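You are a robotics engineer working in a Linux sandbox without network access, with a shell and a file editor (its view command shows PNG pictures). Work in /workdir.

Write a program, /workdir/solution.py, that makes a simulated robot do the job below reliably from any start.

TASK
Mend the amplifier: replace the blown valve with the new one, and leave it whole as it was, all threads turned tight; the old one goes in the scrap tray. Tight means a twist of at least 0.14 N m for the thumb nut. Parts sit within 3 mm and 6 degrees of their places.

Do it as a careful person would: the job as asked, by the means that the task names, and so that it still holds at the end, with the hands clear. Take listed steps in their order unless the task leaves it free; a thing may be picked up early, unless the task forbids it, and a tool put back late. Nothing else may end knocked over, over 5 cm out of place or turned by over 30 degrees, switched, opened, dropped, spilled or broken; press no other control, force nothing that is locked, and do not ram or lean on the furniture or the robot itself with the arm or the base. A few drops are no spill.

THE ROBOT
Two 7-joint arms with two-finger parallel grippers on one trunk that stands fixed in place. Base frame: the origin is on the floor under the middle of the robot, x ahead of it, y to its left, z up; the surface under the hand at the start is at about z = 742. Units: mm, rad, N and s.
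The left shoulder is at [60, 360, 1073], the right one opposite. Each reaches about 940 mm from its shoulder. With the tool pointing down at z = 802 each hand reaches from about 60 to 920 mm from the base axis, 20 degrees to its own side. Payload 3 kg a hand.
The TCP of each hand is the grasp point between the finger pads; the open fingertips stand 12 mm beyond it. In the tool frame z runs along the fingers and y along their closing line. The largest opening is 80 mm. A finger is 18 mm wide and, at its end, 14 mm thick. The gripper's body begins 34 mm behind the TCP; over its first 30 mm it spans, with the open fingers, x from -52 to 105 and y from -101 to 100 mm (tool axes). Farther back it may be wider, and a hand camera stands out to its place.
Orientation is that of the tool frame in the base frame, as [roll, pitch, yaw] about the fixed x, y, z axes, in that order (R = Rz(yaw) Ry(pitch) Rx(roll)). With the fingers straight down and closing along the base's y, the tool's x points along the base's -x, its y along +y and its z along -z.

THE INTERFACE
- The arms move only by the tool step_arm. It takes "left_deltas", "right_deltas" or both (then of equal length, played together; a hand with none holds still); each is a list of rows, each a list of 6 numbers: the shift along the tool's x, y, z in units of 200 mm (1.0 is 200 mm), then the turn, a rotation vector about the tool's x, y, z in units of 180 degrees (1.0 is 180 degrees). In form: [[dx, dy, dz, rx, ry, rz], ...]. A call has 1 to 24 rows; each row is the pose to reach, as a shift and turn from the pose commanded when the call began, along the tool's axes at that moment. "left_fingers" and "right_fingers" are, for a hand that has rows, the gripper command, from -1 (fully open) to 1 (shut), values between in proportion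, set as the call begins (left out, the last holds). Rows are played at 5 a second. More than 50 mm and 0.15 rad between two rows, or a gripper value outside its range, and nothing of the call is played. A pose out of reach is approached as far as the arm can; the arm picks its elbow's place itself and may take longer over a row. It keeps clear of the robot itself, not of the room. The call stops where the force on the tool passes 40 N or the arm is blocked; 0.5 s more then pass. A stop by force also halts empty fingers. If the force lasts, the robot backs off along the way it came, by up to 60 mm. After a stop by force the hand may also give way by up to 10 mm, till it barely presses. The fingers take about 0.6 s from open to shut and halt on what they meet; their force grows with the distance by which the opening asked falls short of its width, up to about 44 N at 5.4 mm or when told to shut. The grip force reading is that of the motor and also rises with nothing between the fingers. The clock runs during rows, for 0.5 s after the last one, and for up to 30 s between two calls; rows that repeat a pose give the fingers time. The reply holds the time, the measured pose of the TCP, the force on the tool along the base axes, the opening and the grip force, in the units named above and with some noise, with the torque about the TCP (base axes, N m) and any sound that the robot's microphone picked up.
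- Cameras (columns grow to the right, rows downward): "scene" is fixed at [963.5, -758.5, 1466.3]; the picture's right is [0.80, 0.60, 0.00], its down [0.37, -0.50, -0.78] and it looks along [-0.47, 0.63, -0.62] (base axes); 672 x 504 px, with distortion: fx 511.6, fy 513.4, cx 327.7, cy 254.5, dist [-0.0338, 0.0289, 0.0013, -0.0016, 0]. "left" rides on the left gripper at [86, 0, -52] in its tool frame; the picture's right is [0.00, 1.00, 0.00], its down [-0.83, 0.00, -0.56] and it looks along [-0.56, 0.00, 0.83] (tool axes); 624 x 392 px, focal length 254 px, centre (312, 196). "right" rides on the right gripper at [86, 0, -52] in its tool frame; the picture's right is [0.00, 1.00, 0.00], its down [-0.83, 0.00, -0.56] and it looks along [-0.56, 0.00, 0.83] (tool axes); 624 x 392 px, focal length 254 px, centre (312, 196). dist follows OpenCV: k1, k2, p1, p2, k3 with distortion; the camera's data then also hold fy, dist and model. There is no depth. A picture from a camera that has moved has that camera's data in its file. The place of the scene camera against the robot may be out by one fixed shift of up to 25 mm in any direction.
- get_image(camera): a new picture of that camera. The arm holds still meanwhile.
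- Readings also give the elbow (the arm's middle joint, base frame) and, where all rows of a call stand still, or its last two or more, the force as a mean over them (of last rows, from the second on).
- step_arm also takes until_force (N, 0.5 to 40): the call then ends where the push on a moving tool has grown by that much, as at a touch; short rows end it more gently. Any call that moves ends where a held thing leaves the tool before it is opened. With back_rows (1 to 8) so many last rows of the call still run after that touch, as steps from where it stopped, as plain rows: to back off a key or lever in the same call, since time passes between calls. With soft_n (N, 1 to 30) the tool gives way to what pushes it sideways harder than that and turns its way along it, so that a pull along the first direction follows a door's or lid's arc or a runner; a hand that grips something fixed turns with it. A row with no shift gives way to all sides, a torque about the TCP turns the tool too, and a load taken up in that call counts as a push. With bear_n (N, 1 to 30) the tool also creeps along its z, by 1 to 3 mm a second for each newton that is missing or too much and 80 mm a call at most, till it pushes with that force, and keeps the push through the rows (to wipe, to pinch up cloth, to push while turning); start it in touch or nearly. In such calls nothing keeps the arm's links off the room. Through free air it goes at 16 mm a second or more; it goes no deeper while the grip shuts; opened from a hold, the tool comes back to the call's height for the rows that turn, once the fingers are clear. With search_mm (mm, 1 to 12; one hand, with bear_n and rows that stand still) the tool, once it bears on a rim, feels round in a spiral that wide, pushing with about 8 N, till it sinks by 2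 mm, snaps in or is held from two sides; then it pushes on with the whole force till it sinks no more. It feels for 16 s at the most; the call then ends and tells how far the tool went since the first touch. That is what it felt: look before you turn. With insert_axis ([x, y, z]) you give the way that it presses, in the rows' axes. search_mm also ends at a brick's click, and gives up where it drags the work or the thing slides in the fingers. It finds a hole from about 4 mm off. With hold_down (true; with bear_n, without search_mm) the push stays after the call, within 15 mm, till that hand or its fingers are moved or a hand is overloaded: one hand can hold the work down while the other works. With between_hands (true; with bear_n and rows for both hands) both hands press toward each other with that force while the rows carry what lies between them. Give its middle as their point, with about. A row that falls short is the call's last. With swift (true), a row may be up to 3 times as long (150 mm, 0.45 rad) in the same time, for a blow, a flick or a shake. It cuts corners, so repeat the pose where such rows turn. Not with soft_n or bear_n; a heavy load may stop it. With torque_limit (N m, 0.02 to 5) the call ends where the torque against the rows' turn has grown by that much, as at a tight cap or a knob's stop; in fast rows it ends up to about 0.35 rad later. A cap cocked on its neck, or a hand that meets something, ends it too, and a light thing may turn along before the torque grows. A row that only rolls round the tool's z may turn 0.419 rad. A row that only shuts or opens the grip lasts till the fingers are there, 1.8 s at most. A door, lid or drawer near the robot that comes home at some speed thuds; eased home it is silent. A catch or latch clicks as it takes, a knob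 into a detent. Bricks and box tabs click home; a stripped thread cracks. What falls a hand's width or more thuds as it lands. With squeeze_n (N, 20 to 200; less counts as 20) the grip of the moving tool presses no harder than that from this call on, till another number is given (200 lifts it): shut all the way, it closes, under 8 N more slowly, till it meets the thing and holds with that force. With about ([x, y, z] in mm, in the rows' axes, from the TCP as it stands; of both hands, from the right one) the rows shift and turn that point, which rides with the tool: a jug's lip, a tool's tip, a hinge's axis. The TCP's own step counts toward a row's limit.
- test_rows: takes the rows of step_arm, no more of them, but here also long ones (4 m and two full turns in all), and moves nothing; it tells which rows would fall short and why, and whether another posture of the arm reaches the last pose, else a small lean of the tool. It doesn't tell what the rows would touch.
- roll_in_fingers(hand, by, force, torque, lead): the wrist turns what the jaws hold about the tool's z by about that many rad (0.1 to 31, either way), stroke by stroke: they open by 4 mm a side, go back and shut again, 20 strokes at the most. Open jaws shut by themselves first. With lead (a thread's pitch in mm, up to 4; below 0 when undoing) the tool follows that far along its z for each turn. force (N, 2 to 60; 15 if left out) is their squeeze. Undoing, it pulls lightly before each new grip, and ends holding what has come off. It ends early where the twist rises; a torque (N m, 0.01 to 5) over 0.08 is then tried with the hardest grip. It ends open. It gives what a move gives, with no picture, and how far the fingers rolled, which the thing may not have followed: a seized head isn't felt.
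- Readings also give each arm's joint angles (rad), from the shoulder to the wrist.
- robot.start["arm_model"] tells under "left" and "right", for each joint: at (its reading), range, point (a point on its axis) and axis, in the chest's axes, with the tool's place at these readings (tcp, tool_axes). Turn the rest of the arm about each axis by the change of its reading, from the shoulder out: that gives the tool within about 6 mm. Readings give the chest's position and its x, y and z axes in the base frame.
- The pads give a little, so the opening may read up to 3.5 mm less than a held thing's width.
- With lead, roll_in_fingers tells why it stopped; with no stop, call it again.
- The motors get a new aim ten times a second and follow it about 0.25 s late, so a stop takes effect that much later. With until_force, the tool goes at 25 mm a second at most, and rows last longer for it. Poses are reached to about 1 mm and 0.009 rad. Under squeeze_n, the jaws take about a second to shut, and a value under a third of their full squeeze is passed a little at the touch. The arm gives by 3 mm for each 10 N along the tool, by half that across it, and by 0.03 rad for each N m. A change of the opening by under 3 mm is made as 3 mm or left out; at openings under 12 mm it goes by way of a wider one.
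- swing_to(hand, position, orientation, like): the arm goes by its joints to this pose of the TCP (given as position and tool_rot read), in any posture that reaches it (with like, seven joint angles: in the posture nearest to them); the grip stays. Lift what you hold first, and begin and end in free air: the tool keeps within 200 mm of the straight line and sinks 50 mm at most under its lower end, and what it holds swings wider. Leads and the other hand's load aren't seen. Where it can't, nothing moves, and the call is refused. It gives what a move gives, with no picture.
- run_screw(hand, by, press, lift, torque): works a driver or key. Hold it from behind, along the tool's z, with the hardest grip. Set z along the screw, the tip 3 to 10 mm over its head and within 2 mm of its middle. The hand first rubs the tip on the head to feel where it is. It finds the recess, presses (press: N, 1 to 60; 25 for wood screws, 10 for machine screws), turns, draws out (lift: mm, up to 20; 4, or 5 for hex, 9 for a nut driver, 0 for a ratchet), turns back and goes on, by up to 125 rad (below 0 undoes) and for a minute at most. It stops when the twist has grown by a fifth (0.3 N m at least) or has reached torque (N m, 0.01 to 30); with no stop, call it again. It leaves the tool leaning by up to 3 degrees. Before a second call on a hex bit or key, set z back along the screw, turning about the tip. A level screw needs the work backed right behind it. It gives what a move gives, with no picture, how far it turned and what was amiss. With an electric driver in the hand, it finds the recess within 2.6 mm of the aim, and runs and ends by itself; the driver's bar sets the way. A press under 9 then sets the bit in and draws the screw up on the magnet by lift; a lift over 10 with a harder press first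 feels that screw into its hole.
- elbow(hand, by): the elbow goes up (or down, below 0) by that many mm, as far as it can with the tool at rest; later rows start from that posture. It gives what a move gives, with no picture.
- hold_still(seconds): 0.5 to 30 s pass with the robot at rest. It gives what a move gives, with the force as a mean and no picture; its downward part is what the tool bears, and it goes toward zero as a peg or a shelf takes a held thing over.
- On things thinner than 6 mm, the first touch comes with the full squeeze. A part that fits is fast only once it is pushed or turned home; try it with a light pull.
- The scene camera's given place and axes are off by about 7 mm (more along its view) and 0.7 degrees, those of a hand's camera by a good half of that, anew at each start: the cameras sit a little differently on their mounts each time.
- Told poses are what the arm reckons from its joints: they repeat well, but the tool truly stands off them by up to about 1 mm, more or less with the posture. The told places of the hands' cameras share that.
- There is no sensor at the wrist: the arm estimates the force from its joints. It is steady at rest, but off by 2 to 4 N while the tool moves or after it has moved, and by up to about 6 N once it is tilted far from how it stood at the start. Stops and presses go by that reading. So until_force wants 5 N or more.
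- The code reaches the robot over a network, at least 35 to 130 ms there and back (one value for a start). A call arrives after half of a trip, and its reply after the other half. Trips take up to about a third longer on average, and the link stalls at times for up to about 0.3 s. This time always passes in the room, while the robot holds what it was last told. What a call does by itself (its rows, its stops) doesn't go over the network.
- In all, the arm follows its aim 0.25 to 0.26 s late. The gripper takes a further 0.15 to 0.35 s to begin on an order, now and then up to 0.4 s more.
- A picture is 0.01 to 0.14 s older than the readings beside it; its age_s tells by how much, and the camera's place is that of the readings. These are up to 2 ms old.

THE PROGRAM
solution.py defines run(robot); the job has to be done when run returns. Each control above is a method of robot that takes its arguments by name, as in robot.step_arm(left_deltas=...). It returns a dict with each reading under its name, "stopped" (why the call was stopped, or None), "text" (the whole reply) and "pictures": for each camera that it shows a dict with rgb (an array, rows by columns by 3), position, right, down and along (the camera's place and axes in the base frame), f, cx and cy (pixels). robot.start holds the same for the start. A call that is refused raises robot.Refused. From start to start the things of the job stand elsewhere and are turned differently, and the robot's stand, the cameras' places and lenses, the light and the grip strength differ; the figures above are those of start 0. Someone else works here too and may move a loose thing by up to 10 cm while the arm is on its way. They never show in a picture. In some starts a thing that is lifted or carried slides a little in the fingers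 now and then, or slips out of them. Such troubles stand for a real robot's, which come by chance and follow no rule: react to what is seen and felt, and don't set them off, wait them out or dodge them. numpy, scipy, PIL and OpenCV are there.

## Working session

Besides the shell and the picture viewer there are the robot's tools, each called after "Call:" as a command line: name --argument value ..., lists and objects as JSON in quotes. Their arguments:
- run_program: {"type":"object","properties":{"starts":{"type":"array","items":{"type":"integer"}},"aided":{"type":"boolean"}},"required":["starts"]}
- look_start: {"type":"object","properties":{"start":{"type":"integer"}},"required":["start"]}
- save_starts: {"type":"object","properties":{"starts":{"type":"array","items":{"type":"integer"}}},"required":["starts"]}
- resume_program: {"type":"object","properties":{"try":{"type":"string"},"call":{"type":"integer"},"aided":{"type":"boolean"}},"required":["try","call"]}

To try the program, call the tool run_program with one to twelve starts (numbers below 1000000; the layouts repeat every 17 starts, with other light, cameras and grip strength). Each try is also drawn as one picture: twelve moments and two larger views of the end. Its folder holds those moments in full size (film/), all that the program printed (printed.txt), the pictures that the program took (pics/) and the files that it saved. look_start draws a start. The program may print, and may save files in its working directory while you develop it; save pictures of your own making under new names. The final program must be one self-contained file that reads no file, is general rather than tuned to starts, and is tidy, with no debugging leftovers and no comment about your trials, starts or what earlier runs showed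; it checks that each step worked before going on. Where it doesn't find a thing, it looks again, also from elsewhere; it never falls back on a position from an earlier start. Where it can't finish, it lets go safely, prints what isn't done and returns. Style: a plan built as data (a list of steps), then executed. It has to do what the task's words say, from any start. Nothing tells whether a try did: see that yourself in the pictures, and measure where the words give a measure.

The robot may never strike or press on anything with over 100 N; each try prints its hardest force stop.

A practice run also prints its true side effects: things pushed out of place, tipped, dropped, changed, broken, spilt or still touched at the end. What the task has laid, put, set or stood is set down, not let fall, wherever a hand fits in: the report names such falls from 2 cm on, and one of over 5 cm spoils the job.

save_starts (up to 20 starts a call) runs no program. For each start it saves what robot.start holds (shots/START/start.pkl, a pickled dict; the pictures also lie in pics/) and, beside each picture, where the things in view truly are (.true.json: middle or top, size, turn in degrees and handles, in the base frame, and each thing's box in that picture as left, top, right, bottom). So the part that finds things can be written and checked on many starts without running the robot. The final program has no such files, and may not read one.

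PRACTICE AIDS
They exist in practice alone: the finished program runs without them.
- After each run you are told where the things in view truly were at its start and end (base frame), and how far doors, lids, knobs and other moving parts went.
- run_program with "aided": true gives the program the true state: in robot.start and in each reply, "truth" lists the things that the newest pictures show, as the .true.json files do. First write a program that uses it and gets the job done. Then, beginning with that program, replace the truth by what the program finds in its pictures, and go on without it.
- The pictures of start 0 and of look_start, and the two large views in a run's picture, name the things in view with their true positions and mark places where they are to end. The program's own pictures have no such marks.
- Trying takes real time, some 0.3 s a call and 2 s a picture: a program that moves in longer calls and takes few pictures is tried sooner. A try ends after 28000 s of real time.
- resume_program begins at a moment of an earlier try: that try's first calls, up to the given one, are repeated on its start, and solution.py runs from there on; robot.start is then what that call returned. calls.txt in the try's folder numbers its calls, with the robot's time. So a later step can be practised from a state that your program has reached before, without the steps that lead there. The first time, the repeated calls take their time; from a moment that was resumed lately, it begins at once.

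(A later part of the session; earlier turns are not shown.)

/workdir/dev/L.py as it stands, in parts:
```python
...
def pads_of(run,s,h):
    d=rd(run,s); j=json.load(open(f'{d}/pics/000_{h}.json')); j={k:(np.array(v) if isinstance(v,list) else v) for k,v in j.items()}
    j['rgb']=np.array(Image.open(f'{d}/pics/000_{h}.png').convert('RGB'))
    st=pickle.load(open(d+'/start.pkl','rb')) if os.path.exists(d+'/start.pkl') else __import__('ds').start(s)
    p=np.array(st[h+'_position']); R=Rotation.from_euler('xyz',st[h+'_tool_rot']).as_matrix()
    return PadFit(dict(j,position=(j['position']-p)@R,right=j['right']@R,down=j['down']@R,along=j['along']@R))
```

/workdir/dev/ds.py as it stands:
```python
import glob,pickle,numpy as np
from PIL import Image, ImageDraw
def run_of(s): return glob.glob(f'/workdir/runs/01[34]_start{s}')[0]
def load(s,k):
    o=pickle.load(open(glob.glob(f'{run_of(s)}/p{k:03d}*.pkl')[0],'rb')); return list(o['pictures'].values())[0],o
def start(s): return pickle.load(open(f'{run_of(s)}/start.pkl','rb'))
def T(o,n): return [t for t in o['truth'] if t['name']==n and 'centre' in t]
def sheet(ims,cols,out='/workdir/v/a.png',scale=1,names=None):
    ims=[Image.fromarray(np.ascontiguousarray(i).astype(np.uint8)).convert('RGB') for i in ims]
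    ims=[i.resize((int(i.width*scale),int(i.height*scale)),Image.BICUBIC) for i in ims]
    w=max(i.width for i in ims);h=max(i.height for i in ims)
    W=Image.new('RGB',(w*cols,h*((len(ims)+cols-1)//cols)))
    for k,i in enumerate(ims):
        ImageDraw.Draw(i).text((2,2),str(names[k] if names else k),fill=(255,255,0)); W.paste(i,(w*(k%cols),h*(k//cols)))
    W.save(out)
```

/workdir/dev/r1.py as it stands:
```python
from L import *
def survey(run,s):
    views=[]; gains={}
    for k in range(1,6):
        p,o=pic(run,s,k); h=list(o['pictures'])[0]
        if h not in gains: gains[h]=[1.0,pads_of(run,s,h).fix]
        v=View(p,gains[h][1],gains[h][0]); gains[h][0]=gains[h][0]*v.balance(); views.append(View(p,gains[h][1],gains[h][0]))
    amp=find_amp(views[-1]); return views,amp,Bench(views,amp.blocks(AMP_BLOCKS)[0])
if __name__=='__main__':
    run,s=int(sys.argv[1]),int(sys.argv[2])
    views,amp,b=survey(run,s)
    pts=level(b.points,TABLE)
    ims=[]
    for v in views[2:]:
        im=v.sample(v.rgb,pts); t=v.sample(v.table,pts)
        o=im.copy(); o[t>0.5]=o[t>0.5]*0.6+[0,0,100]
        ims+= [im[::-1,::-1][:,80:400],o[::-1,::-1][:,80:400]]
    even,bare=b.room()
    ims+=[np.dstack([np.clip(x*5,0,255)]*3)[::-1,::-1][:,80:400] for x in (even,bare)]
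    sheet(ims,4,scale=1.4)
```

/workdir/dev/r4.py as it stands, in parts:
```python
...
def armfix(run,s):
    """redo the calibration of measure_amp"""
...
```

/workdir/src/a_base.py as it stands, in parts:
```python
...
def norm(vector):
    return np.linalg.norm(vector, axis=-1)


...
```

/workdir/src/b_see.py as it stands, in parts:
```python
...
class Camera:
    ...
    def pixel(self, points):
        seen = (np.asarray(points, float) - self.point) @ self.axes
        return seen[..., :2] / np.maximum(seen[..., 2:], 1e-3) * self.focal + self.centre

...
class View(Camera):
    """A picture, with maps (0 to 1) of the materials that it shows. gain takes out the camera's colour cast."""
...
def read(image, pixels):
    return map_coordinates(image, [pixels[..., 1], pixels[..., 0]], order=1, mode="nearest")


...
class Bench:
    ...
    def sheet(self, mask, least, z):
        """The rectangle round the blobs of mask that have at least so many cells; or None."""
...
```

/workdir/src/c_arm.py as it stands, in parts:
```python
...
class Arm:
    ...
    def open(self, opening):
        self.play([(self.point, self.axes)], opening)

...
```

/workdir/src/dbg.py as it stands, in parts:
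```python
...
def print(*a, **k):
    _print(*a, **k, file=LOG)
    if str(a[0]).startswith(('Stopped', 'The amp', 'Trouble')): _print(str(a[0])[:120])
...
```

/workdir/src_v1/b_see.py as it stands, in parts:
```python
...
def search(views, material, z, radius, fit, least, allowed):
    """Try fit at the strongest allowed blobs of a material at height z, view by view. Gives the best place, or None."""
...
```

```bash
cd /workdir; awk '/^10 start/{p=1} p' runs/026_start3/log.txt | cut -c1-260 | head -120
```

```text
10 start the near thumb nut (call 525, pic 38, t 830.7) q2 0.339 -0.344
    [529 p39] follow: <[778.8  94.3   0. ] -115.5> cage [([779.0, 94.0, 856.0], -116.0, 0)] nuts [([604.0, 117.0, 746.0], -167.0, 0), ([640.0, 8.0, 746.0], -115.0, 0)] new [([778.0, 94.0, 842.0], -115.0, 1)]
    [543 p42] fit_nut: (<[640.3   7.8 753. ] 0.0>, 0.96)
    [543 p42] fit_nut: (<[640.6   7.8 753. ] 0.0>, 0.99)
    [543 p42] fit_nut: (<[640.9   8.3 753. ] 0.0>, 0.98)
    [543 p42] fit_loose: thumb nut (<[640.5   8.1 746.5] 0.0>, 0.99) floor 740.0 truth [([640.0, 8.0, 746.0], -115.0, 0)]
    [543 p42] examine: thumb nut guess <[639.5   8.5 747.9] 118.6> -> <[640.5   8.1 746.5] 0.0>
    [544] grasp left thumb nut at [640.5   8.1 755.5] yaw 15 z-axis [   0.    0. -100.] middle [0. 0. 9.] lean -0 w 22.0 cost (2.12)
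    [557 p42] take: l [640.7   8.4 755.2] d[-0.5 -0.8  0.1] F[1.1, 2.0, 2.2] w21.2/23.2
      [559] STOP stopped in row 5 (left hand): the held thing left the tool; the commanded pose is now the measured one
   !! Trouble the thumb nut slipped out of the left hand | check_hold:757 < play:747 < rise:798 < travel:814 < start_nut:1486 < wrapped:1859
      l [640.8   8.5 881.9] d[0. 0. 0.] F[-0.6, 2.3, 1.1] w15.5/0.0 [0.473, 0.618, 0.082, 1.684, -0.063, 0.845, 0.841]
      r [ 379.4 -469.9 1100.3] d[-0.6  0.1  0.3] F[1.1, 2.9, 0.3] w50.0/0.1 [0.066, -0.74, -0.344, 2.628, -0.241, 1.227, -0.11]
      truth {'thumb nut': [([604.0, 117.0, 746.0], -167.0, 0), ([615.0, 17.0, 746.0], -108.0, 180)], 'valve cage': [([779.0, 94.0, 856.0], -116.0, 0)], 'new valve': [([778.0, 94.0, 842.0], -115.0, 1)], 'blown valve': [([463.0, -258.0, 769.0], -85.0, 92)], 'scr
Trouble while I tried to start the near thumb nut: the thumb nut slipped out of the left hand.
10 start the near thumb nut (call 565, pic 45, t 885.0) q2 0.091 -0.342
    [569 p46] follow: <[778.6  93.9   0. ] -115.5> cage [([779.0, 94.0, 856.0], -116.0, 0)] nuts [([604.0, 117.0, 746.0], -167.0, 0), ([615.0, 17.0, 746.0], -108.0, 180)] new [([778.0, 94.0, 842.0], -115.0, 1)]
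    [572 p47] follow: <[778.6  93.9   0. ] -115.5> cage [([779.0, 94.0, 856.0], -116.0, 0)] nuts [([604.0, 117.0, 746.0], -167.0, 0), ([615.0, 17.0, 746.0], -108.0, 180)] new [([778.0, 94.0, 842.0], -115.0, 1)]
    [581 p50] sightings: thumb nut ((<[615.7  16.1 751. ] 260.0 t90>, 0.95), (<[ 290.9 -104.4  753. ] 224.0 t90>, 0.85), (<[ 290.1 -105.5  751. ] 224.0 t90>, 0.85))
    [581 p50] sightings: thumb nut ((<[613.8  13.9 746.5] 0.0>, 0.98), (<[613.8  13.9 746.5] 0.0>, 0.98), (<[303.6 -75.7 751. ] 246.0 t90>, 0.78))
    [581 p50] sightings: thumb nut ((<[616.7  14.9 751. ] 164.0 t90>, 0.94), (<[525.2  -1.  751. ] 338.0 t90>, 0.71), (<[527.1   1.7 751. ] 142.0 t90>, 0.66))
    [595 p53] fit_nut: (<[615.6  16.4 753. ] 0.0>, 0.93)
    [595 p53] fit_nut: (<[614.9  17.  753. ] 0.0>, 0.76)
    [595 p53] fit_nut: (<[615.3  16.4 753. ] 0.0 t180>, 0.88)
    [595 p53] fit_loose: thumb nut (<[615.3  16.4 746.5] 0.0>, 0.93) floor 740.0 truth [([615.0, 17.0, 746.0], -108.0, 180)]
    [595 p53] examine: thumb nut guess <[613.8  13.9 746.5] 0.0> -> <[615.3  16.4 746.5] 0.0>
    [596] grasp left thumb nut at [615.3  16.4 755.5] yaw -30 z-axis [   0.    0. -100.] middle [0. 0. 9.] lean -0 w 22.0 cost (1.82)
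    [610 p53] take: l [615.   17.2 755.3] d[ 0.2  0.6 -0.7] F[0.5, 1.6, 2.3] w20.4/22.9
    [621 p53] lower: -0.6 l [752.   38.6 907.9] d[0.1 0.3 0. ] F[-0.5, 0.9, 1.9] w20.2/21.9
    [623 p53] is_free: True [751.8  38.  903.8] l [751.8  38.  909.9] d[-0.   0.   0.1] F[-0.4, 2.1, 0.5] w20.2/22.2
    [633 p53] lower: -6.0 l [751.7  38.7 902.5] d[0.6 0.7 1. ] F[0.4, 0.7, 4.0] w20.2/21.7
    [643 p53] lower: 0.2 l [753.3  38.3 908.7] d[0.1 0.7 0. ] F[1.2, 1.5, 1.6] w20.2/21.7
      [648] heard: thud
11 screw the near thumb nut tight (call 648, pic 53, t 1002.3) q2 0.368 -0.342
    [653 p54] follow: <[778.5  94.    0. ] -115.5> cage [([778.0, 94.0, 856.0], -116.0, 0)] nuts [([604.0, 117.0, 746.0], -167.0, 0), ([879.0, -1.0, 746.0], 151.0, 180)] new [([778.0, 94.0, 842.0], -115.0, 0)]
    [664 p54] shut: l [751.8  38.2 908.1] d[ 0.6 -0.1 -0.1] F[-0.6, 0.7, 1.7] w0.0/19.5
   !! Trouble the fingers missed the thumb nut | shut:1000 < tighten_nut:1506 < wrapped:1859
      l [751.8  38.2 908.1] d[ 0.6 -0.1 -0.1] F[-0.6, 0.7, 1.7] w0.0/19.5 [0.452, 0.871, -0.026, 1.164, 0.024, 1.107, 1.295]
      r [ 379.9 -470.4 1099.9] d[-0.1 -0.4 -0.1] F[1.6, 2.0, 0.3] w63.9/0.1 [0.065, -0.737, -0.342, 2.627, -0.241, 1.227, -0.11]
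      truth {'thumb nut': [([604.0, 117.0, 746.0], -167.0, 0), ([879.0, -1.0, 746.0], 151.0, 180)], 'valve cage': [([778.0, 94.0, 856.0], -116.0, 0)], 'new valve': [([778.0, 94.0, 842.0], -115.0, 0)], 'blown valve': [([463.0, -258.0, 769.0], -85.0, 92)], 'scra
Trouble while I tried to screw the near thumb nut tight: the fingers missed the thumb nut.
11 screw the near thumb nut tight (call 670, pic 57, t 1029.5) q2 -0.03 -0.342
    [674 p58] follow: <[778.7  94.1   0. ] -115.5> cage [([778.0, 94.0, 856.0], -116.0, 0)] nuts [([604.0, 117.0, 746.0], -167.0, 0), ([879.0, -1.0, 746.0], 151.0, 180)] new [([778.0, 94.0, 842.0], -115.0, 0)]
    [685 p58] shut: l [752.3  38.5 907.5] d[ 0.9  0.3 -0.3] F[0.7, 1.2, 0.5] w0.0/23.8
   !! Trouble the fingers missed the thumb nut | shut:1000 < tighten_nut:1506 < wrapped:1859
      l [752.3  38.5 907.5] d[ 0.9  0.3 -0.3] F[0.7, 1.2, 0.5] w0.0/23.8 [0.457, 0.873, -0.035, 1.162, 0.03, 1.107, 1.295]
      r [ 379.9 -470.4 1099.9] d[-0.1 -0.4 -0.1] F[1.3, 2.4, 1.3] w77.9/0.1 [0.063, -0.735, -0.342, 2.627, -0.241, 1.227, -0.112]
      truth {'thumb nut': [([604.0, 117.0, 746.0], -167.0, 0), ([879.0, -1.0, 746.0], 151.0, 180)], 'valve cage': [([778.0, 94.0, 856.0], -116.0, 0)], 'new valve': [([778.0, 94.0, 842.0], -115.0, 0)], 'blown valve': [([463.0, -258.0, 769.0], -85.0, 92)], 'scra
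Trouble while I tried to screw the near thumb nut tight: the fingers missed the thumb nut.
11 screw the near thumb nut tight (call 691, pic 61, t 1055.7) q2 -0.038 -0.342
    [695 p62] follow: <[778.5  94.    0. ] -115.5> cage [([778.0, 94.0, 856.0], -116.0, 0)] nuts [([604.0, 117.0, 746.0], -167.0, 0), ([879.0, -1.0, 746.0], 151.0, 180)] new [([778.0, 94.0, 842.0], -115.0, 0)]
    [706 p62] shut: l [751.8  37.9 907.9] d[ 0.8 -0.1 -0. ] F[-0.1, 2.0, 1.5] w0.0/24.2
   !! Trouble the fingers missed the thumb nut | shut:1000 < tighten_nut:1506 < wrapped:1859
      l [751.8  37.9 907.9] d[ 0.8 -0.1 -0. ] F[-0.1, 2.0, 1.5] w0.0/24.2 [0.438, 0.869, -0.002, 1.169, 0.002, 1.1, 1.311]
      r [ 379.9 -470.3 1099.9] d[-0.1 -0.3 -0.1] F[1.4, 2.2, 1.9] w77.9/0.0 [0.063, -0.737, -0.342, 2.627, -0.241, 1.227, -0.112]
      truth {'thumb nut': [([604.0, 117.0, 746.0], -167.0, 0), ([879.0, -1.0, 746.0], 151.0, 180)], 'valve cage': [([778.0, 94.0, 856.0], -116.0, 0)], 'new valve': [([778.0, 94.0, 842.0], -115.0, 0)], 'blown valve': [([463.0, -258.0, 769.0], -85.0, 92)], 'scra
Trouble while I tried to screw the near thumb nut tight: the fingers missed the thumb nut.
11 screw the near thumb nut tight (call 712, pic 65, t 1081.6) q2 -0.005 -0.34
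    [716 p66] follow: <[778.6  94.    0. ] -115.5> cage [([778.0, 94.0, 856.0], -116.0, 0)] nuts [([604.0, 117.0, 746.0], -167.0, 0), ([879.0, -1.0, 746.0], 151.0, 180)] new [([778.0, 94.0, 842.0], -115.0, 0)]
    [727 p66] shut: l [752.1  38.  907.9] d[ 0.8 -0.  -0. ] F[0.3, 1.2, 2.0] w0.0/23.3
   !! Trouble the fingers missed the thumb nut | shut:1000 < tighten_nut:1506 < wrapped:1859
      l [752.1  38.  907.9] d[ 0.8 -0.  -0. ] F[0.3, 1.2, 2.0] w0.0/23.3 [0.447, 0.873, -0.016, 1.161, 0.01, 1.108, 1.304]
      r [ 379.9 -470.3 1099.9] d[-0.1 -0.3 -0.1] F[2.5, 2.2, 1.6] w77.9/0.0 [0.063, -0.735, -0.34, 2.627, -0.241, 1.227, -0.112]
      truth {'thumb nut': [([604.0, 117.0, 746.0], -167.0, 0), ([879.0, -1.0, 746.0], 151.0, 180)], 'valve cage': [([778.0, 94.0, 856.0], -116.0, 0)], 'new valve': [([778.0, 94.0, 842.0], -115.0, 0)], 'blown valve': [([463.0, -258.0, 769.0], -85.0, 92)], 'scra
Trouble while I tried to screw the near thumb nut tight: the fingers missed the thumb nut.
11 screw the near thumb nut tight (call 733, pic 69, t 1107.5) q2 -0.017 -0.34
    [737 p70] follow: <[778.6  94.1   0. ] -115.5> cage [([778.0, 94.0, 856.0], -116.0, 0)] nuts [([604.0, 117.0, 746.0], -167.0, 0), ([879.0, -1.0, 746.0], 151.0, 180)] new [([778.0, 94.0, 842.0], -115.0, 0)]
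    [745 p70] shut: l [751.9  37.9 908.5] d[ 1.  -0.4  0.6] F[1.1, 0.6, 3.1] w0.0/23.7
   !! Trouble the fingers missed the thumb nut | shut:1000 < tighten_nut:1506 < wrapped:1859
      l [751.9  37.9 908.5] d[ 1.  -0.4  0.6] F[1.1, 0.6, 3.1] w0.0/23.7 [0.452, 0.871, -0.026, 1.166, 0.019, 1.105, 1.299]
      r [ 379.9 -470.3 1099.9] d[-0.1 -0.3 -0.1] F[1.2, 1.8, 0.6] w77.9/0.0 [0.063, -0.735, -0.34, 2.627, -0.241, 1.227, -0.112]
      truth {'thumb nut': [([604.0, 117.0, 746.0], -167.0, 0), ([879.0, -1.0, 746.0], 151.0, 180)], 'valve cage': [([778.0, 94.0, 856.0], -116.0, 0)], 'new valve': [([778.0, 94.0, 842.0], -115.0, 0)], 'blown valve': [([463.0, -258.0, 769.0], -85.0, 92)], 'scra
Trouble while I tried to screw the near thumb nut tight: the fingers missed the thumb nut.
11 screw the near thumb nut tight (call 751, pic 73, t 1130.5) q2 -0.028 -0.34
    [755 p74] follow: <[778.4  94.3   0. ] -115.5> cage [([778.0, 94.0, 856.0], -116.0, 0)] nuts [([604.0, 117.0, 746.0], -167.0, 0), ([879.0, -1.0, 746.0], 151.0, 180)] new [([778.0, 94.0, 842.0], -115.0, 0)]
    [766 p74] shut: l [752.   37.8 908.1] d[ 1.  -0.4  0.4] F[-1.4, 0.8, 2.6] w0.0/24.4
   !! Trouble the fingers missed the thumb nut | shut:1000 < tighten_nut:1506 < wrapped:1859
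      l [752.   37.8 908.1] d[ 1.  -0.4  0.4] F[-1.4, 0.8, 2.6] w0.0/24.4 [0.457, 0.871, -0.033, 1.166, 0.03, 1.103, 1.297]
      r [ 379.9 -470.4 1099.9] d[-0.1 -0.4 -0.1] F[1.2, 1.1, 1.0] w77.9/0.1 [0.063, -0.735, -0.34, 2.627, -0.241, 1.227, -0.112]
      truth {'thumb nut': [([604.0, 117.0, 746.0], -167.0, 0), ([879.0, -1.0, 746.0], 151.0, 180)], 'valve cage': [([778.0, 94.0, 856.0], -116.0, 0)], 'new valve': [([778.0, 94.0, 842.0], -115.0, 0)], 'blown valve': [([463.0, -258.0, 769.0], -85.0, 92)], 'scra
Trouble while I tried to screw the near thumb nut tight: the fingers missed the thumb nut.
Stopped. Not done: screw the near thumb nut tight; start the far thumb nut; screw the far thumb nut tight; take the hands clear.
END 774 77 1160.8
```

```bash
cd /workdir; ls runs/026_start3 | grep -v pkl; ls runs/026_start3/film; ls runs/026_start3/pics | wc -l; ls runs/ | grep -v start | head
```

```text
calls.txt
film
film.png
log.txt
pics
printed.txt
solution.py
00_0s.png
01_51s.png
02_88s.png
03_145s.png
04_230s.png
05_321s.png
06_494s.png
07_644s.png
08_794s.png
09_976s.png
10_1077s.png
11_1161s.png
160
```

```bash
cd /workdir; cat dev/L.py; cat dev/r7.py; sed -n 620,650p runs/026_start3/calls.txt | cut -c1-200
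```

```text
import glob,pickle,json,sys,os,re
for f in sorted(glob.glob('/workdir/src/[a-z]_*.py')): exec(compile(open(f).read(),f,'exec'))
from ds import sheet,T
from PIL import Image
np.set_printoptions(precision=2,suppress=True,linewidth=200)
def rd(run,s): return glob.glob(f'/workdir/runs/{int(run):03d}_start{s}')[0]
def pic(run,s,k):
    d=rd(run,s); o=pickle.load(open(f'{d}/m{k:03d}.pkl','rb')); (c,p),=o['pictures'].items()
    fs=sorted((f for f in glob.glob(d+'/pics/*.png') if not os.path.basename(f).startswith('000_')),key=lambda f:int(os.path.basename(f).split('_')[0]))
    p['rgb']=np.array(Image.open(fs[k-1]).convert('RGB')); assert c in fs[k-1]; return p,o
def npics(run,s): return len(glob.glob(rd(run,s)+'/m*.pkl'))
def show(items,cols=3,scale=.8,gam=.8):
    sheet([255*(pic(*i)[0]['rgb']/255.)**gam for i in items],cols,scale=scale,names=items)
if __name__=='__main__':
    show([tuple(int(x) for x in a.split(':')) for a in sys.argv[3:]],int(sys.argv[1]),float(sys.argv[2]))
def pads_of(run,s,h):
    d=rd(run,s); j=json.load(open(f'{d}/pics/000_{h}.json')); j={k:(np.array(v) if isinstance(v,list) else v) for k,v in j.items()}
    j['rgb']=np.array(Image.open(f'{d}/pics/000_{h}.png').convert('RGB'))
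    st=pickle.load(open(d+'/start.pkl','rb')) if os.path.exists(d+'/start.pkl') else __import__('ds').start(s)
    p=np.array(st[h+'_position']); R=Rotation.from_euler('xyz',st[h+'_tool_rot']).as_matrix()
    return PadFit(dict(j,position=(j['position']-p)@R,right=j['right']@R,down=j['down']@R,along=j['along']@R))
from r4 import *
import time
K={'thumb nut':NUT,'cage':CAGE,'new valve':NEW_VALVE,'scrap tray':TRAY}; N={'cage':'valve cage'}
for a in sys.argv[1:]:
    run,s=map(int,a.split(':')); h,fix,g,amp,b=armfix(run,s); n=0
    for l in open(rd(run,s)+'/log.txt'):
        m=re.search(r'p(\d+)\] fit_(?:part|loose): (.*?) \(<\[(.*?)\].*floor ([\d.]+)',l)
        if not m: continue
        k=int(m.group(1)); p=np.array(m.group(3).split(),float); name=m.group(2); n+=1
        if n>13: break
        hh=list(pic(run,s,k)[1]['pictures'])[0]; t=truth(run,s,k,N.get(name,name),p)
        vs=[View(pic(run,s,j)[0],fix if hh==h else pads_of(run,s,hh).fix,g if hh==h else 1.) for j in (k-2,k-1,k)]
        t0=time.time(); pl,sc=fit_loose(vs,K[name],p,float(m.group(4)),[0])
        print(s,k,name,'was',(p-t['centre'])[:2],'now',(pl.point-t['centre'])[:2],f'yaw {math.degrees(wrap(pl.yaw-math.radians(t["yaw"]))):.0f} tilt {math.degrees(pl.tilt):.0f}/{t["tilt"]} sc {sc:.2f} {time.time()-t0:.1f}s')
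620 966.3 s step_arm
621 968.3 s step_arm
622 970.8 s step_arm
623 971.8 s step_arm
624 973.0 s step_arm
625 975.2 s step_arm
626 976.0 s step_arm
627 977.2 s hold_still
628 978.0 s step_arm
629 979.2 s hold_still
630 980.0 s step_arm
631 981.2 s hold_still
632 982.0 s step_arm
633 984.2 s step_arm
634 985.5 s step_arm
635 986.3 s step_arm
636 987.1 s step_arm
637 988.3 s hold_still
638 989.1 s step_arm
639 990.3 s hold_still
640 991.1 s step_arm
641 992.5 s hold_still
642 993.3 s step_arm
643 995.4 s step_arm
644 997.8 s step_arm
645 998.9 s step_arm
646 999.7 s step_arm
647 1000.9 s step_arm
648 1002.3 s step_arm
649 1003.1 s step_arm
650 1004.3 s step_arm
```

```bash
cd /workdir; grep -h "fit_loose: thumb" runs/0*/log.txt | grep -E ", 180\)\]|, 17[0-9]\)\]" | cut -c1-200; grep -l ", 180)" runs/0*/log.txt
```

```text
    [144 p21] fit_loose: thumb nut (<[604.7  33.1 746.5] 0.0>, 0.94) floor 740.0 truth [([605.0, 34.0, 746.0], 164.0, 180)]
    [595 p53] fit_loose: thumb nut (<[615.3  16.4 746.5] 0.0>, 0.93) floor 740.0 truth [([615.0, 17.0, 746.0], -108.0, 180)]
runs/026_start11/log.txt
runs/026_start3/log.txt
```

```bash
cd /workdir; grep -n -B12 -A40 "164.0, 180" runs/026_start11/log.txt | cut -c1-220 | head -110; cat dev/r4.py
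```

```text
3-1 measure the amplifier (call 15, pic 5, t 14.4) q2 0.737 -0.417
4-    [29 p9] fit_amp: <[712.8 -80.4   0. ] -104.0> rms 0.27 n [10, 12, 12] truth [([713.0, -79.0, 856.0], -104.0, 0)]
5-    [33 p10] follow: <[712.7 -80.4   0. ] -104.0> cage [([713.0, -79.0, 856.0], -104.0, 0)] nuts [([727.0, -19.0, 893.0], -104.0, 0), ([698.0, -140.0, 893.0], -104.0, 0)] new [([474.0, -418.0, 765.0], 144.0, 92)]
6-2 unscrew the far thumb nut (call 33, pic 10, t 40.7) q2 0.209 0.105
7-    [36 p11] follow: <[712.8 -80.3   0. ] -104.0> cage [([713.0, -79.0, 856.0], -104.0, 0)] nuts [([727.0, -19.0, 893.0], -104.0, 0), ([698.0, -140.0, 893.0], -104.0, 0)] new [([474.0, -418.0, 765.0], 144.0, 92)]
8-    [110 p11] is_free: True [727.3 -19.9 906.2] r [727.3 -20.1 911.6] d[-0.2 -0.3 -0.6] F[1.7, -0.4, -1.7] w20.6/23.1
9-3 put the far thumb nut aside (call 110, pic 11, t 167.8) q2 0.209 0.396
10-      [112] heard: thud
11-      [112] STOP stopped in row 4 (right hand): the held thing left the tool; the commanded pose is now the measured one
12-   !! Trouble the thumb nut slipped out of the right hand | check_hold:757 < play:747 < move:775 < park_nut:1474 < wrapped:1859
13-      l [ 381.   469.7 1100.4] d[ 1.  -0.3  0.4] F[-0.3, -0.6, 1.8] w80.1/0.0 [-0.569, -0.702, 0.209, 2.625, 0.143, 1.213, -0.461]
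14-      r [630.2   3.5 925.1] d[0. 0. 0.] F[1.3, 1.1, -0.7] w10.1/0.0 [0.162, 0.597, 0.476, 1.677, -0.326, 0.944, -1.018]
15:      truth {'thumb nut': [([605.0, 34.0, 746.0], 164.0, 180)], 'valve cage': [([712.0, -79.0, 856.0], -104.0, 0)], 'new valve': [([474.0, -418.0, 765.0], 144.0, 92)], 'blown valve': [([712.0, -79.0, 842.0], -104.0, 0
16-Trouble while I tried to put the far thumb nut aside: the thumb nut slipped out of the right hand.
17-3 put the far thumb nut aside (call 118, pic 14, t 175.2) q2 0.204 0.51
18:    [121 p15] follow: <[712.8 -80.5   0. ] -104.0> cage [([712.0, -79.0, 856.0], -104.0, 0)] nuts [([605.0, 34.0, 746.0], 164.0, 180), ([698.0, -140.0, 893.0], -104.0, 0)] new [([474.0, -418.0, 765.0], 144.0, 92)]
19-    [130 p18] sightings: thumb nut ((<[602.   29.1 751. ] 342.0 t90>, 0.92))
20-    [130 p18] sightings: thumb nut ((<[601.4  33.  751. ] 80.0 t90>, 0.91), (<[ 303.  -169.2  751. ] 222.0 t90>, 0.75), (<[ 278.8 -218.6  751. ] 256.0 t90>, 0.73))
21-    [130 p18] sightings: thumb nut ((<[607.5  28.3 751. ] 246.0 t90>, 0.85), (<[551.6 -80.6 751. ] 10.0 t90>, 0.55))
22-    [144 p21] fit_nut: (<[604.   33.5 753. ] 0.0>, 0.94)
23-    [144 p21] fit_nut: (<[604.1  32.5 753. ] 0.0 t180>, 0.93)
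24:    [144 p21] fit_loose: thumb nut (<[604.7  33.1 746.5] 0.0>, 0.94) floor 740.0 truth [([605.0, 34.0, 746.0], 164.0, 180)]
25-    [144 p21] examine: thumb nut guess <[602.   29.1 751. ] 342.0 t90> -> <[604.7  33.1 746.5] 0.0>
26-    [145] grasp right thumb nut at [604.7  33.1 755.5] yaw 0 z-axis [   0.    0. -100.] middle [0. 0. 9.] lean -0 w 22.0 cost (3.54)
27-    [154 p21] take: r [605.   33.4 755.4] d[ 0.3  0.3 -0.1] F[0.8, -3.5, 0.1] w21.0/24.1
28-    [155 p21] parking: <[468.   9. 740.] 132.1>
29-    [159 p21] lower: 0.1 r [468.1   9.5 755.6] d[0.1 0.5 0. ] F[1.7, -1.6, 0.2] w21.0/24.3
30-4 unscrew the near thumb nut (call 161, pic 21, t 252.0) q2 0.204 0.543
31-    [166 p22] follow: <[712.8 -80.3   0. ] -104.0> cage - nuts - new -
32-    [240 p22] is_free: True [ 698.  -140.2  906.2] r [ 697.6 -140.2  911.9] d[-0.4 -0.  -0.3] F[1.8, -1.6, -0.1] w20.6/22.9
33-5 put the near thumb nut aside (call 240, pic 22, t 385.4) q2 0.204 0.597
34-      [242] heard: thud
35-      [242] STOP stopped in row 5 (right hand): the held thing left the tool; the commanded pose is now the measured one
36-   !! Trouble the thumb nut slipped out of the right hand | check_hold:757 < play:747 < move:775 < park_nut:1474 < wrapped:1859
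37-      l [ 380.3  469.9 1100.3] d[ 0.3 -0.1  0.3] F[-0.8, -0.1, 1.3] w80.1/0.0 [-0.565, -0.703, 0.204, 2.627, 0.14, 1.213, -0.459]
38-      r [ 600.4 -116.8  924.4] d[0. 0. 0.] F[1.6, 1.2, 0.1] w10.1/0.1 [-0.23, 0.405, 0.684, 2.035, -0.349, 0.819, -0.981]
39:      truth {'thumb nut': [([605.0, 34.0, 746.0], 164.0, 180)], 'valve cage': [([712.0, -79.0, 856.0], -104.0, 0)], 'new valve': [([474.0, -418.0, 765.0], 144.0, 92)], 'blown valve': [([712.0, -79.0, 842.0], -104.0, 0
40-Trouble while I tried to put the near thumb nut aside: the thumb nut slipped out of the right hand.
41-5 put the near thumb nut aside (call 248, pic 25, t 392.4) q2 0.199 0.74
42-    [251 p26] follow: <[712.6 -80.4   0. ] -104.0> cage - nuts - new -
43-    [260 p29] sightings: thumb nut ((<[ 591.4 -122.4  751. ] 332.0 t90>, 0.91))
44-    [260 p29] sightings: thumb nut ((<[ 591.3 -120.7  751. ] 266.0 t90>, 0.93), (<[ 281.9 -204.4  751. ] 254.0 t90>, 0.72), (<[ 281.9 -204.4  751. ] 254.0 t90>, 0.72))
45-    [260 p29] sightings: thumb nut ((<[ 594.9 -143.2  791. ] 232.0 t90>, 0.95), (<[ 591.7 -118.9  746.5] 0.0>, 0.92), (<[ 591.6 -118.8  746.5] 0.0>, 0.92))
46-    [274 p32] fit_nut: (<[ 593.5 -121.3  753. ] 0.0>, 0.98)
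47-    [274 p32] fit_nut: (<[ 593.6 -121.3  753. ] 0.0>, 0.98)
48-    [274 p32] fit_nut: (<[ 593.9 -121.2  753. ] 0.0>, 0.97)
49-    [274 p32] fit_loose: thumb nut (<[ 593.7 -121.2  746.5] 0.0>, 0.98) floor 740.0 truth -
50-    [274 p32] examine: thumb nut guess <[ 594.9 -143.2  791. ] 232.0 t90> -> <[ 593.7 -121.2  746.5] 0.0>
51-    [275] grasp right thumb nut at [ 593.7 -121.2  755.5] yaw -15 z-axis [   0.    0. -100.] middle [0. 0. 9.] lean -0 w 22.0 cost (6.37)
52-    [289 p32] take: r [ 593.5 -121.   755.5] d[0.8 0.6 0.8] F[1.1, -2.3, 2.3] w20.6/24.4
53-    [290 p32] parking: <[ 594. -252.  742.] 11.4>
54-    [294 p32] lower: 0.1 r [ 594.7 -251.4  757.6] d[0.7 0.6 0. ] F[4.0, -0.5, 0.8] w20.6/24.4
55-6 put the cage aside (call 296, pic 32, t 469.7) q2 0.199 0.386
56-    [300 p33] follow: <[712.7 -80.    0. ] -104.0> cage - nuts - new -
57-    [300] grasp right cage at [712.7 -80.  893. ] yaw 76 z-axis [   0.    0. -100.] middle [ 0.  0. 37.] lean 0 w 46.0 cost ()
58-    [313 p33] take: r [712.5 -79.8 892.4] d[ 0.2  0.3 -0.8] F[1.4, -0.2, -0.1] w45.5/25.5
59-    [315 p34] fit_held_cage: above 0.40 turn -0.20 truth -
60-    [317 p34] parking: <[576.   0. 740.] 34.9>
61-    [320 p34] lower: -0.3 r [576.4  -0.4 824.7] d[ 0.4 -0.4  0. ] F[0.6, -2.0, -0.9] w45.5/25.0
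62-7 lay the blown valve in the scrap tray (call 322, pic 34, t 509.2) q2 0.199 0.611
63-    [326 p35] follow: <[712.8 -80.2   0. ] -103.9> cage - nuts - new -
64-    [326] grasp right blown valve at [712.8 -80.2 868.5] yaw -14 z-axis [   0.    0. -100.] middle [ 0.  0. 27.] lean 0 w 29.0 cost ()
65-    [338 p35] take: r [713.1 -79.9 867.8] d[ 0.3  0.  -0.7] F[2.0, 1.2, -1.2] w28.7/24.7
66-      [339] heard: pop
67-    [358 p35] take: l [ 499.7   26.9 1030.1] d[-0.3 -0.1  0.1] F[-2.0, 2.3, 0.2] w31.1/27.8
68-    [372 p35] take: r [ 499.8  -18.3 1031.7] d[-0.2  0.7 -0.3] F[2.7, -0.4, -0.9] w28.0/27.9
69-    [389 p38] fit_loose: scrap tray (<[ 377.6 -432.7  762. ] 74.0>, 0.90) floor 750.0 truth -
70-    [389 p38] examine: scrap tray guess <[ 378.5 -434.1  762. ] 74.0> -> <[ 377.6 -432.7  762. ] 74.0>
71-    [389 p38] find_tray: share [0.0, 0.0, 0.0] old -
72-    [393 p38] lower: 1.7 r [ 373.3 -450.6  772.7] d[0.9 0.4 0. ] F[1.7, -1.1, -1.9] w27.6/27.3
73-    [410 p41] fit_loose: scrap tray (<[ 377.7 -432.5  762. ] 74.0>, 0.94) floor 750.0 truth -
74-    [410 p41] examine: scrap tray guess <[ 377.6 -432.7  762. ] 74.0> -> <[ 377.7 -432.5  762. ] 74.0>
75-    [410 p41] find_tray: share [0.17, 0.22, 0.26] old -
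76-8 fit the new valve (call 410, pic 41, t 654.6) q2 0.288 -0.344
77-    [425 p44] fit_loose: new valve (<[ 472.4 -420.2  766. ] 58.0 t90>, 0.80) floor 750.0 truth -
78-    [425 p44] examine: new valve guess <[ 471.6 -422.4  766. ] 54.0 t90> -> <[ 472.4 -420.2  765.7] 58.0 t92>
79-    [426] grasp right new valve at [ 482.5 -404.1  766.9] yaw 58 z-axis [  -2.   -3. -100.] middle [19.  0.  2.] lean 90 w 29.0 cost (9.64)
from r1 import *
def armfix(run,s):
    """redo the calibration of measure_amp"""
    h=list(pic(run,s,6)[1]['pictures'])[0]; pads=pads_of(run,s,h); views,amp,b=survey(run,s)
    g=1.0
    for k in range(1,6):
        p,o=pic(run,s,k)
        if list(o['pictures'])[0]==h: g=g*View(p,pads.fix,g).balance()
    amp=find_amp(View(pic(run,s,6)[0],pads.fix,g))
    si=[(pic(run,s,k)[0],amp_sightings(View(pic(run,s,k)[0],pads.fix,g),amp)) for k in (7,8,9)]
    amp,fix,_=fit_amp(si,amp,pads); return h,fix,g,amp,b
def truth(run,s,k,name,near):
    ts=[t for t in pic(run,s,k)[1]['truth'] if t['name']==name and 'centre' in t]
    return min(ts,key=lambda t:norm(np.array(t['centre'])-near))
if __name__=='__main__':
  for run,s in ((25,5),(22,11),(23,3)):
    h,fix,g,amp,b=armfix(run,s); print(run,s,fix)
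    for l in open(rd(run,s)+'/log.txt'):
        m=re.search(r'p(\d+)\] fit_part: thumb nut \(<\[(.*?)\]',l)
        if not m: continue
        k=int(m.group(1)); p=np.array(m.group(2).split(),float); t=truth(run,s,k,'thumb nut',p); c=np.array(t['centre'])
        if list(pic(run,s,k)[1]['pictures'])[0]!=h: continue
        out=[]
        for j in (k-2,k-1,k):
            v=View(pic(run,s,j)[0],fix,g); hole,sc=fit_nut(v,level(p,753))
            _,m2=find_mark(v,hole,NUT_HOLE,2,image=v.rgb[...,0].copy())
            out.append(f'{(hole.point-c)[:2]} m{m2:.2f} b{hole.beyond:5.2f} z{v.point[2]:.0f}')
        print(k,t['tilt'],(p-c)[:2],' | '.join(out))
```

```bash
cd /workdir/dev; cat > r8.py <<'E'
from r4 import *
ims=[];names=[]
for run,s,k in [(26,3,42),(26,3,53),(26,11,21)]:
    h,fix,g,amp,b=armfix(run,s)
    for j in (k-2,k-1,k):
        p,o=pic(run,s,j); v=View(p,fix,g)
        ts=[t for t in o['truth'] if t['name']=='thumb nut' and 'centre' in t]
        t=min(ts,key=lambda t:norm(v.pixel(np.array(t['centre']))-[312,170]))
        u=v.pixel(np.array(t['centre'])).astype(int)
        c=p['rgb'][max(u[1]-30,0):u[1]+30,u[0]-30:u[0]+30]
        ims.append(cv2.resize(c,(420,420),interpolation=cv2.INTER_CUBIC)); names.append((s,j,t['tilt']))
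sheet(ims,3,scale=1,names=names)
E
python r8.py
```

```text
(no output)
```

View /workdir/v/a.png

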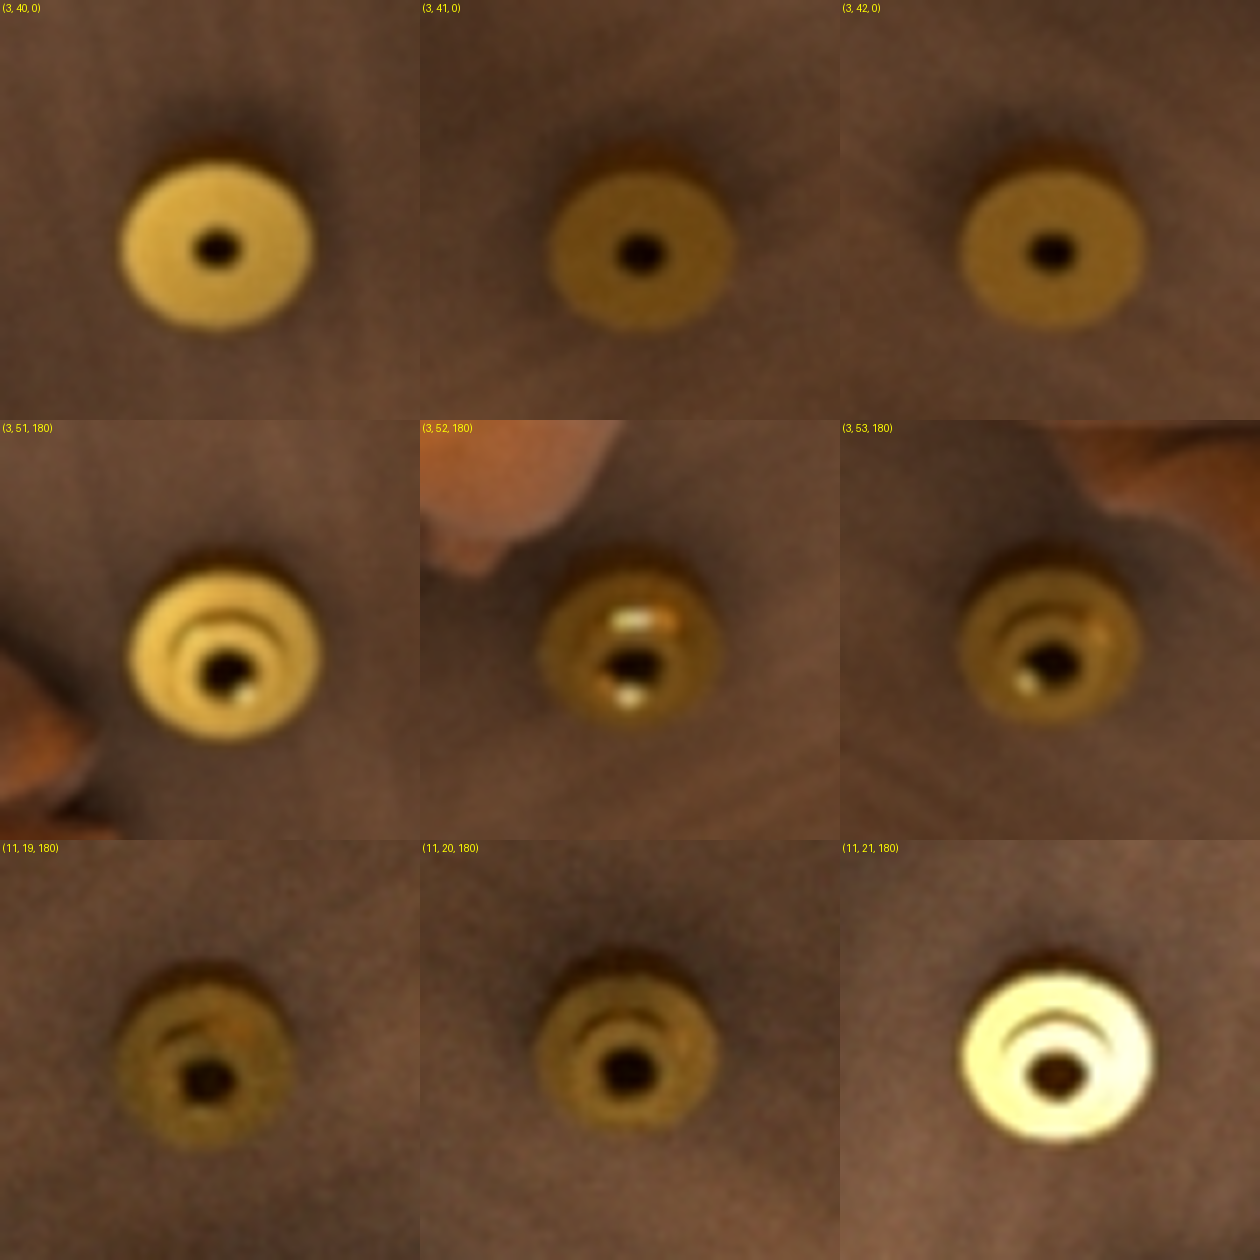

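```bash
cd /workdir; awk '/^10 start/{p=1} p' runs/026_start11/log.txt | cut -c1-200 | head -80
```

```text
10 start the near thumb nut (call 648, pic 58, t 993.1) q2 0.372 0.243
    [652 p59] follow: <[712.8 -80.6   0. ] -104.0> cage - nuts - new -
    [666 p62] fit_nut: (<[ 591.6 -252.   755. ] 0.0>, 0.99)
    [666 p62] fit_nut: (<[ 591.5 -252.7  755. ] 0.0>, 0.98)
    [666 p62] fit_nut: (<[ 592.  -253.3  755. ] 0.0>, 0.98)
    [666 p62] fit_loose: thumb nut (<[ 592.  -252.6  748.5] 0.0>, 0.99) floor 742.0 truth -
    [666 p62] examine: thumb nut guess <[ 594.7 -251.4  748.6] 101.5> -> <[ 592.  -252.6  748.5] 0.0>
    [667] grasp right thumb nut at [ 592.  -252.6  757.5] yaw 15 z-axis [   0.    0. -100.] middle [0. 0. 9.] lean -0 w 22.0 cost (1.59)
    [676 p62] take: r [ 593.  -252.8  756.8] d[ 1.  -0.2 -0.7] F[1.5, 0.0, -1.4] w20.6/23.8
    [687 p62] lower: 1.4 r [ 698.1 -141.1  909.9] d[ 0.6 -0.7  0. ] F[3.3, -2.1, 0.1] w20.6/23.9
11 screw the near thumb nut tight (call 692, pic 62, t 1057.5) q2 0.372 -0.405
    [697 p63] follow: <[712.8 -80.4   0. ] -104.0> cage - nuts - new -
    [758 p63] sweep: True at 126 top [ 698.8 -140.5  900.2] T [  1.  -1. -18.] ff 42.0 | stopped in row 19 (right hand): the torque grew by the amount asked; the commanded pose is now the measured one
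    [763 p63] sweep: True at 1 top [ 698.9 -140.5  900. ] T [  5.   2. -22.] ff 42.3 | 
    [768 p63] sweep: True at 2 top [ 698.9 -140.6  900. ] T [-17.  35. -22.] ff 41.8 | 
12 start the far thumb nut (call 772, pic 63, t 1198.0) q2 0.372 0.045
    [776 p64] follow: <[713.3 -80.9   0. ] -104.0> cage - nuts - new -
    [790 p67] fit_nut: (<[467.9   8.9 753. ] 0.0 t180>, 0.93)
    [790 p67] fit_nut: (<[468.1   7.8 753. ] 0.0 t180>, 0.92)
    [790 p67] fit_nut: (<[468.9   8.1 753. ] 0.0 t180>, 0.97)
    [790 p67] fit_loose: thumb nut (<[468.5   8.6 746.5] 0.0 t180>, 0.97) floor 740.0 truth -
    [790 p67] examine: thumb nut guess <[468.1   9.5 746.6] -137.7> -> <[468.5   8.6 746.5] 0.0 t180>
    [793] grasp left thumb nut at [466.1  11.1 756.4] yaw -45 z-axis [ 35. -35. -87.] middle [ 1.9  0.  10.3] lean -150 w 22.0 cost (30.18)
    [806 p67] take: l [465.6  11.6 756.3] d[-2.   0.  -0.2] F[-0.8, 0.3, -0.4] w21.0/24.5
    [807 p67] parking: <[ 459. -279.  750.] -148.0>
      [809] NOTE left hand out of reach, approached as far as the arm can: row 17 (row 17: the arm would meet the other arm; short by 17.0 mm and 0.122 rad)
    [812 p67] feel: touched l [ 457.1 -290.8  767.4] d[ 5.2 -7.4  0. ] F[-3.1, 0.1, 0.6] w21.0/24.5
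    [812 p67] lower: 2.5 l [ 457.1 -290.8  767.4] d[ 5.2 -7.4  0. ] F[-3.1, 0.1, 0.6] w21.0/24.5
      [817] SWING left [-0.175, -0.696, -0.133, 2.63, -0.096, 1.206, -0.246] [380.1, 469.7, 1100.3]
    [831 p70] fit_loose: thumb nut (<[ 463.2 -289.2  761. ] 40.0 t90>, 0.96) floor 750.0 truth [([463.0, -288.0, 760.0], 125.0, 90)]
    [831 p70] examine: thumb nut guess <[ 464.  -286.6  760.7] 33.9 t90> -> <[ 463.2 -289.2  761. ] 40.0 t90>
    [832] grasp right thumb nut at [ 468.3 -284.9  766.4] yaw 40 z-axis [-51. -43. -74.] middle [1.3 0.  8.5] lean 48 w 22.0 cost (12.66)
    [846 p70] take: r [ 468.8 -285.2  766.7] d[ 0.2 -1.2  0. ] F[1.7, -0.3, -0.3] w21.0/24.9
    [847 p70] parking: <[ 468. -288.  750.] 10.0>
    [851 p70] lower: 1.4 r [ 465.5 -289.6  766.3] d[ 0.6 -1.1  0. ] F[-0.5, 0.1, -0.2] w20.6/22.9
    [868 p73] fit_nut: (<[ 467.1 -289.5  763. ] 0.0>, 0.98)
    [868 p73] fit_nut: (<[ 466.5 -289.6  763. ] 0.0>, 0.97)
    [868 p73] fit_nut: (<[ 467.1 -289.7  763. ] 0.0>, 0.99)
    [868 p73] fit_loose: thumb nut (<[ 467.  -289.6  756.5] 0.0>, 0.99) floor 750.0 truth [([467.0, -288.0, 756.0], 16.0, 0)]
    [868 p73] examine: thumb nut guess <[ 468.6 -289.1  758.3] 100.4> -> <[ 467.  -289.6  756.5] 0.0>
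    [869] grasp right thumb nut at [ 467.  -289.6  765.5] yaw 15 z-axis [   0.    0. -100.] middle [0. 0. 9.] lean -0 w 22.0 cost (1.31)
    [883 p73] take: r [ 466.8 -289.8  766.2] d[ 0.  -1.   0.2] F[2.2, -0.2, 2.0] w20.6/24.2
    [895 p73] feel: touched r [728.1 -21.  911.6] d[-2.1  1.   0. ] F[0.3, 0.8, -0.5] w20.3/23.5
    [895 p73] lower: 3.1 r [728.1 -21.  911.6] d[-2.1  1.   0. ] F[0.3, 0.8, -0.5] w20.3/23.5
13 screw the far thumb nut tight (call 900, pic 73, t 1407.3) q2 -0.133 2.073
    [905 p74] follow: <[713.3 -82.7   0. ] -104.0> cage [([714.0, -80.0, 856.0], -104.0, 0)] nuts [([728.0, -20.0, 899.0], -48.0, 0), ([699.0, -140.0, 893.0], 20.0, 0)] new [([714.0, -80.0, 842.0], -1
    [966 p74] sweep: True at 58 top [728.1 -21.3 900.2] T [ 6. 16. -4.] ff 42.0 | 
    [971 p74] sweep: True at 0 top [728.  -21.3 900. ] T [ -3.  -6. -15.] ff 42.1 | 
    [976 p74] sweep: True at 1 top [728.  -21.2 900. ] T [12. -6. -8.] ff 42.4 | 
14 take the hands clear (call 980, pic 74, t 1552.1) q2 -0.133 2.086
      [983] SWING right [-0.171, -0.695, -0.136, 2.627, -0.096, 1.21, -0.243] [380.4, -469.6, 1100.8]
The amplifier is mended.
END 983 74 1559.4
```

```bash
cd /workdir
cd dev; cat > r9.py <<'E'
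from r4 import *
import pickle as pk
data=[]
for d in sorted(glob.glob('/workdir/runs/02[56]_start*')):
    run,s=map(int,re.search(r'(\d+)_start(\d+)',d).groups())
    L=open(d+'/log.txt').read().split('\n')
    try: h,fix,g,amp,b=armfix(run,s)
    except Exception as e: print(run,s,e); continue
    for l in L:
        m=re.search(r'p(\d+)\] fit_loose: thumb nut \(<\[(.*?)\] (.*?)>',l)
        if not m or 't90' in m.group(3): continue
        k=int(m.group(1)); p=np.array(m.group(2).split(),float)
        hh=list(pic(run,s,k)[1]['pictures'])[0]
        up=(run,s,k) in [(26,3,53),(26,11,21),(26,11,67)]
        data.append((run,s,k,p,up,[(pic(run,s,j)[0],fix if hh==h else pads_of(run,s,hh).fix,g if hh==h else 1.) for j in (k-2,k-1,k)]))
pk.dump(data,open('nuts.pkl','wb')); print(len(data))
E
python r9.py
```

```text
28
```

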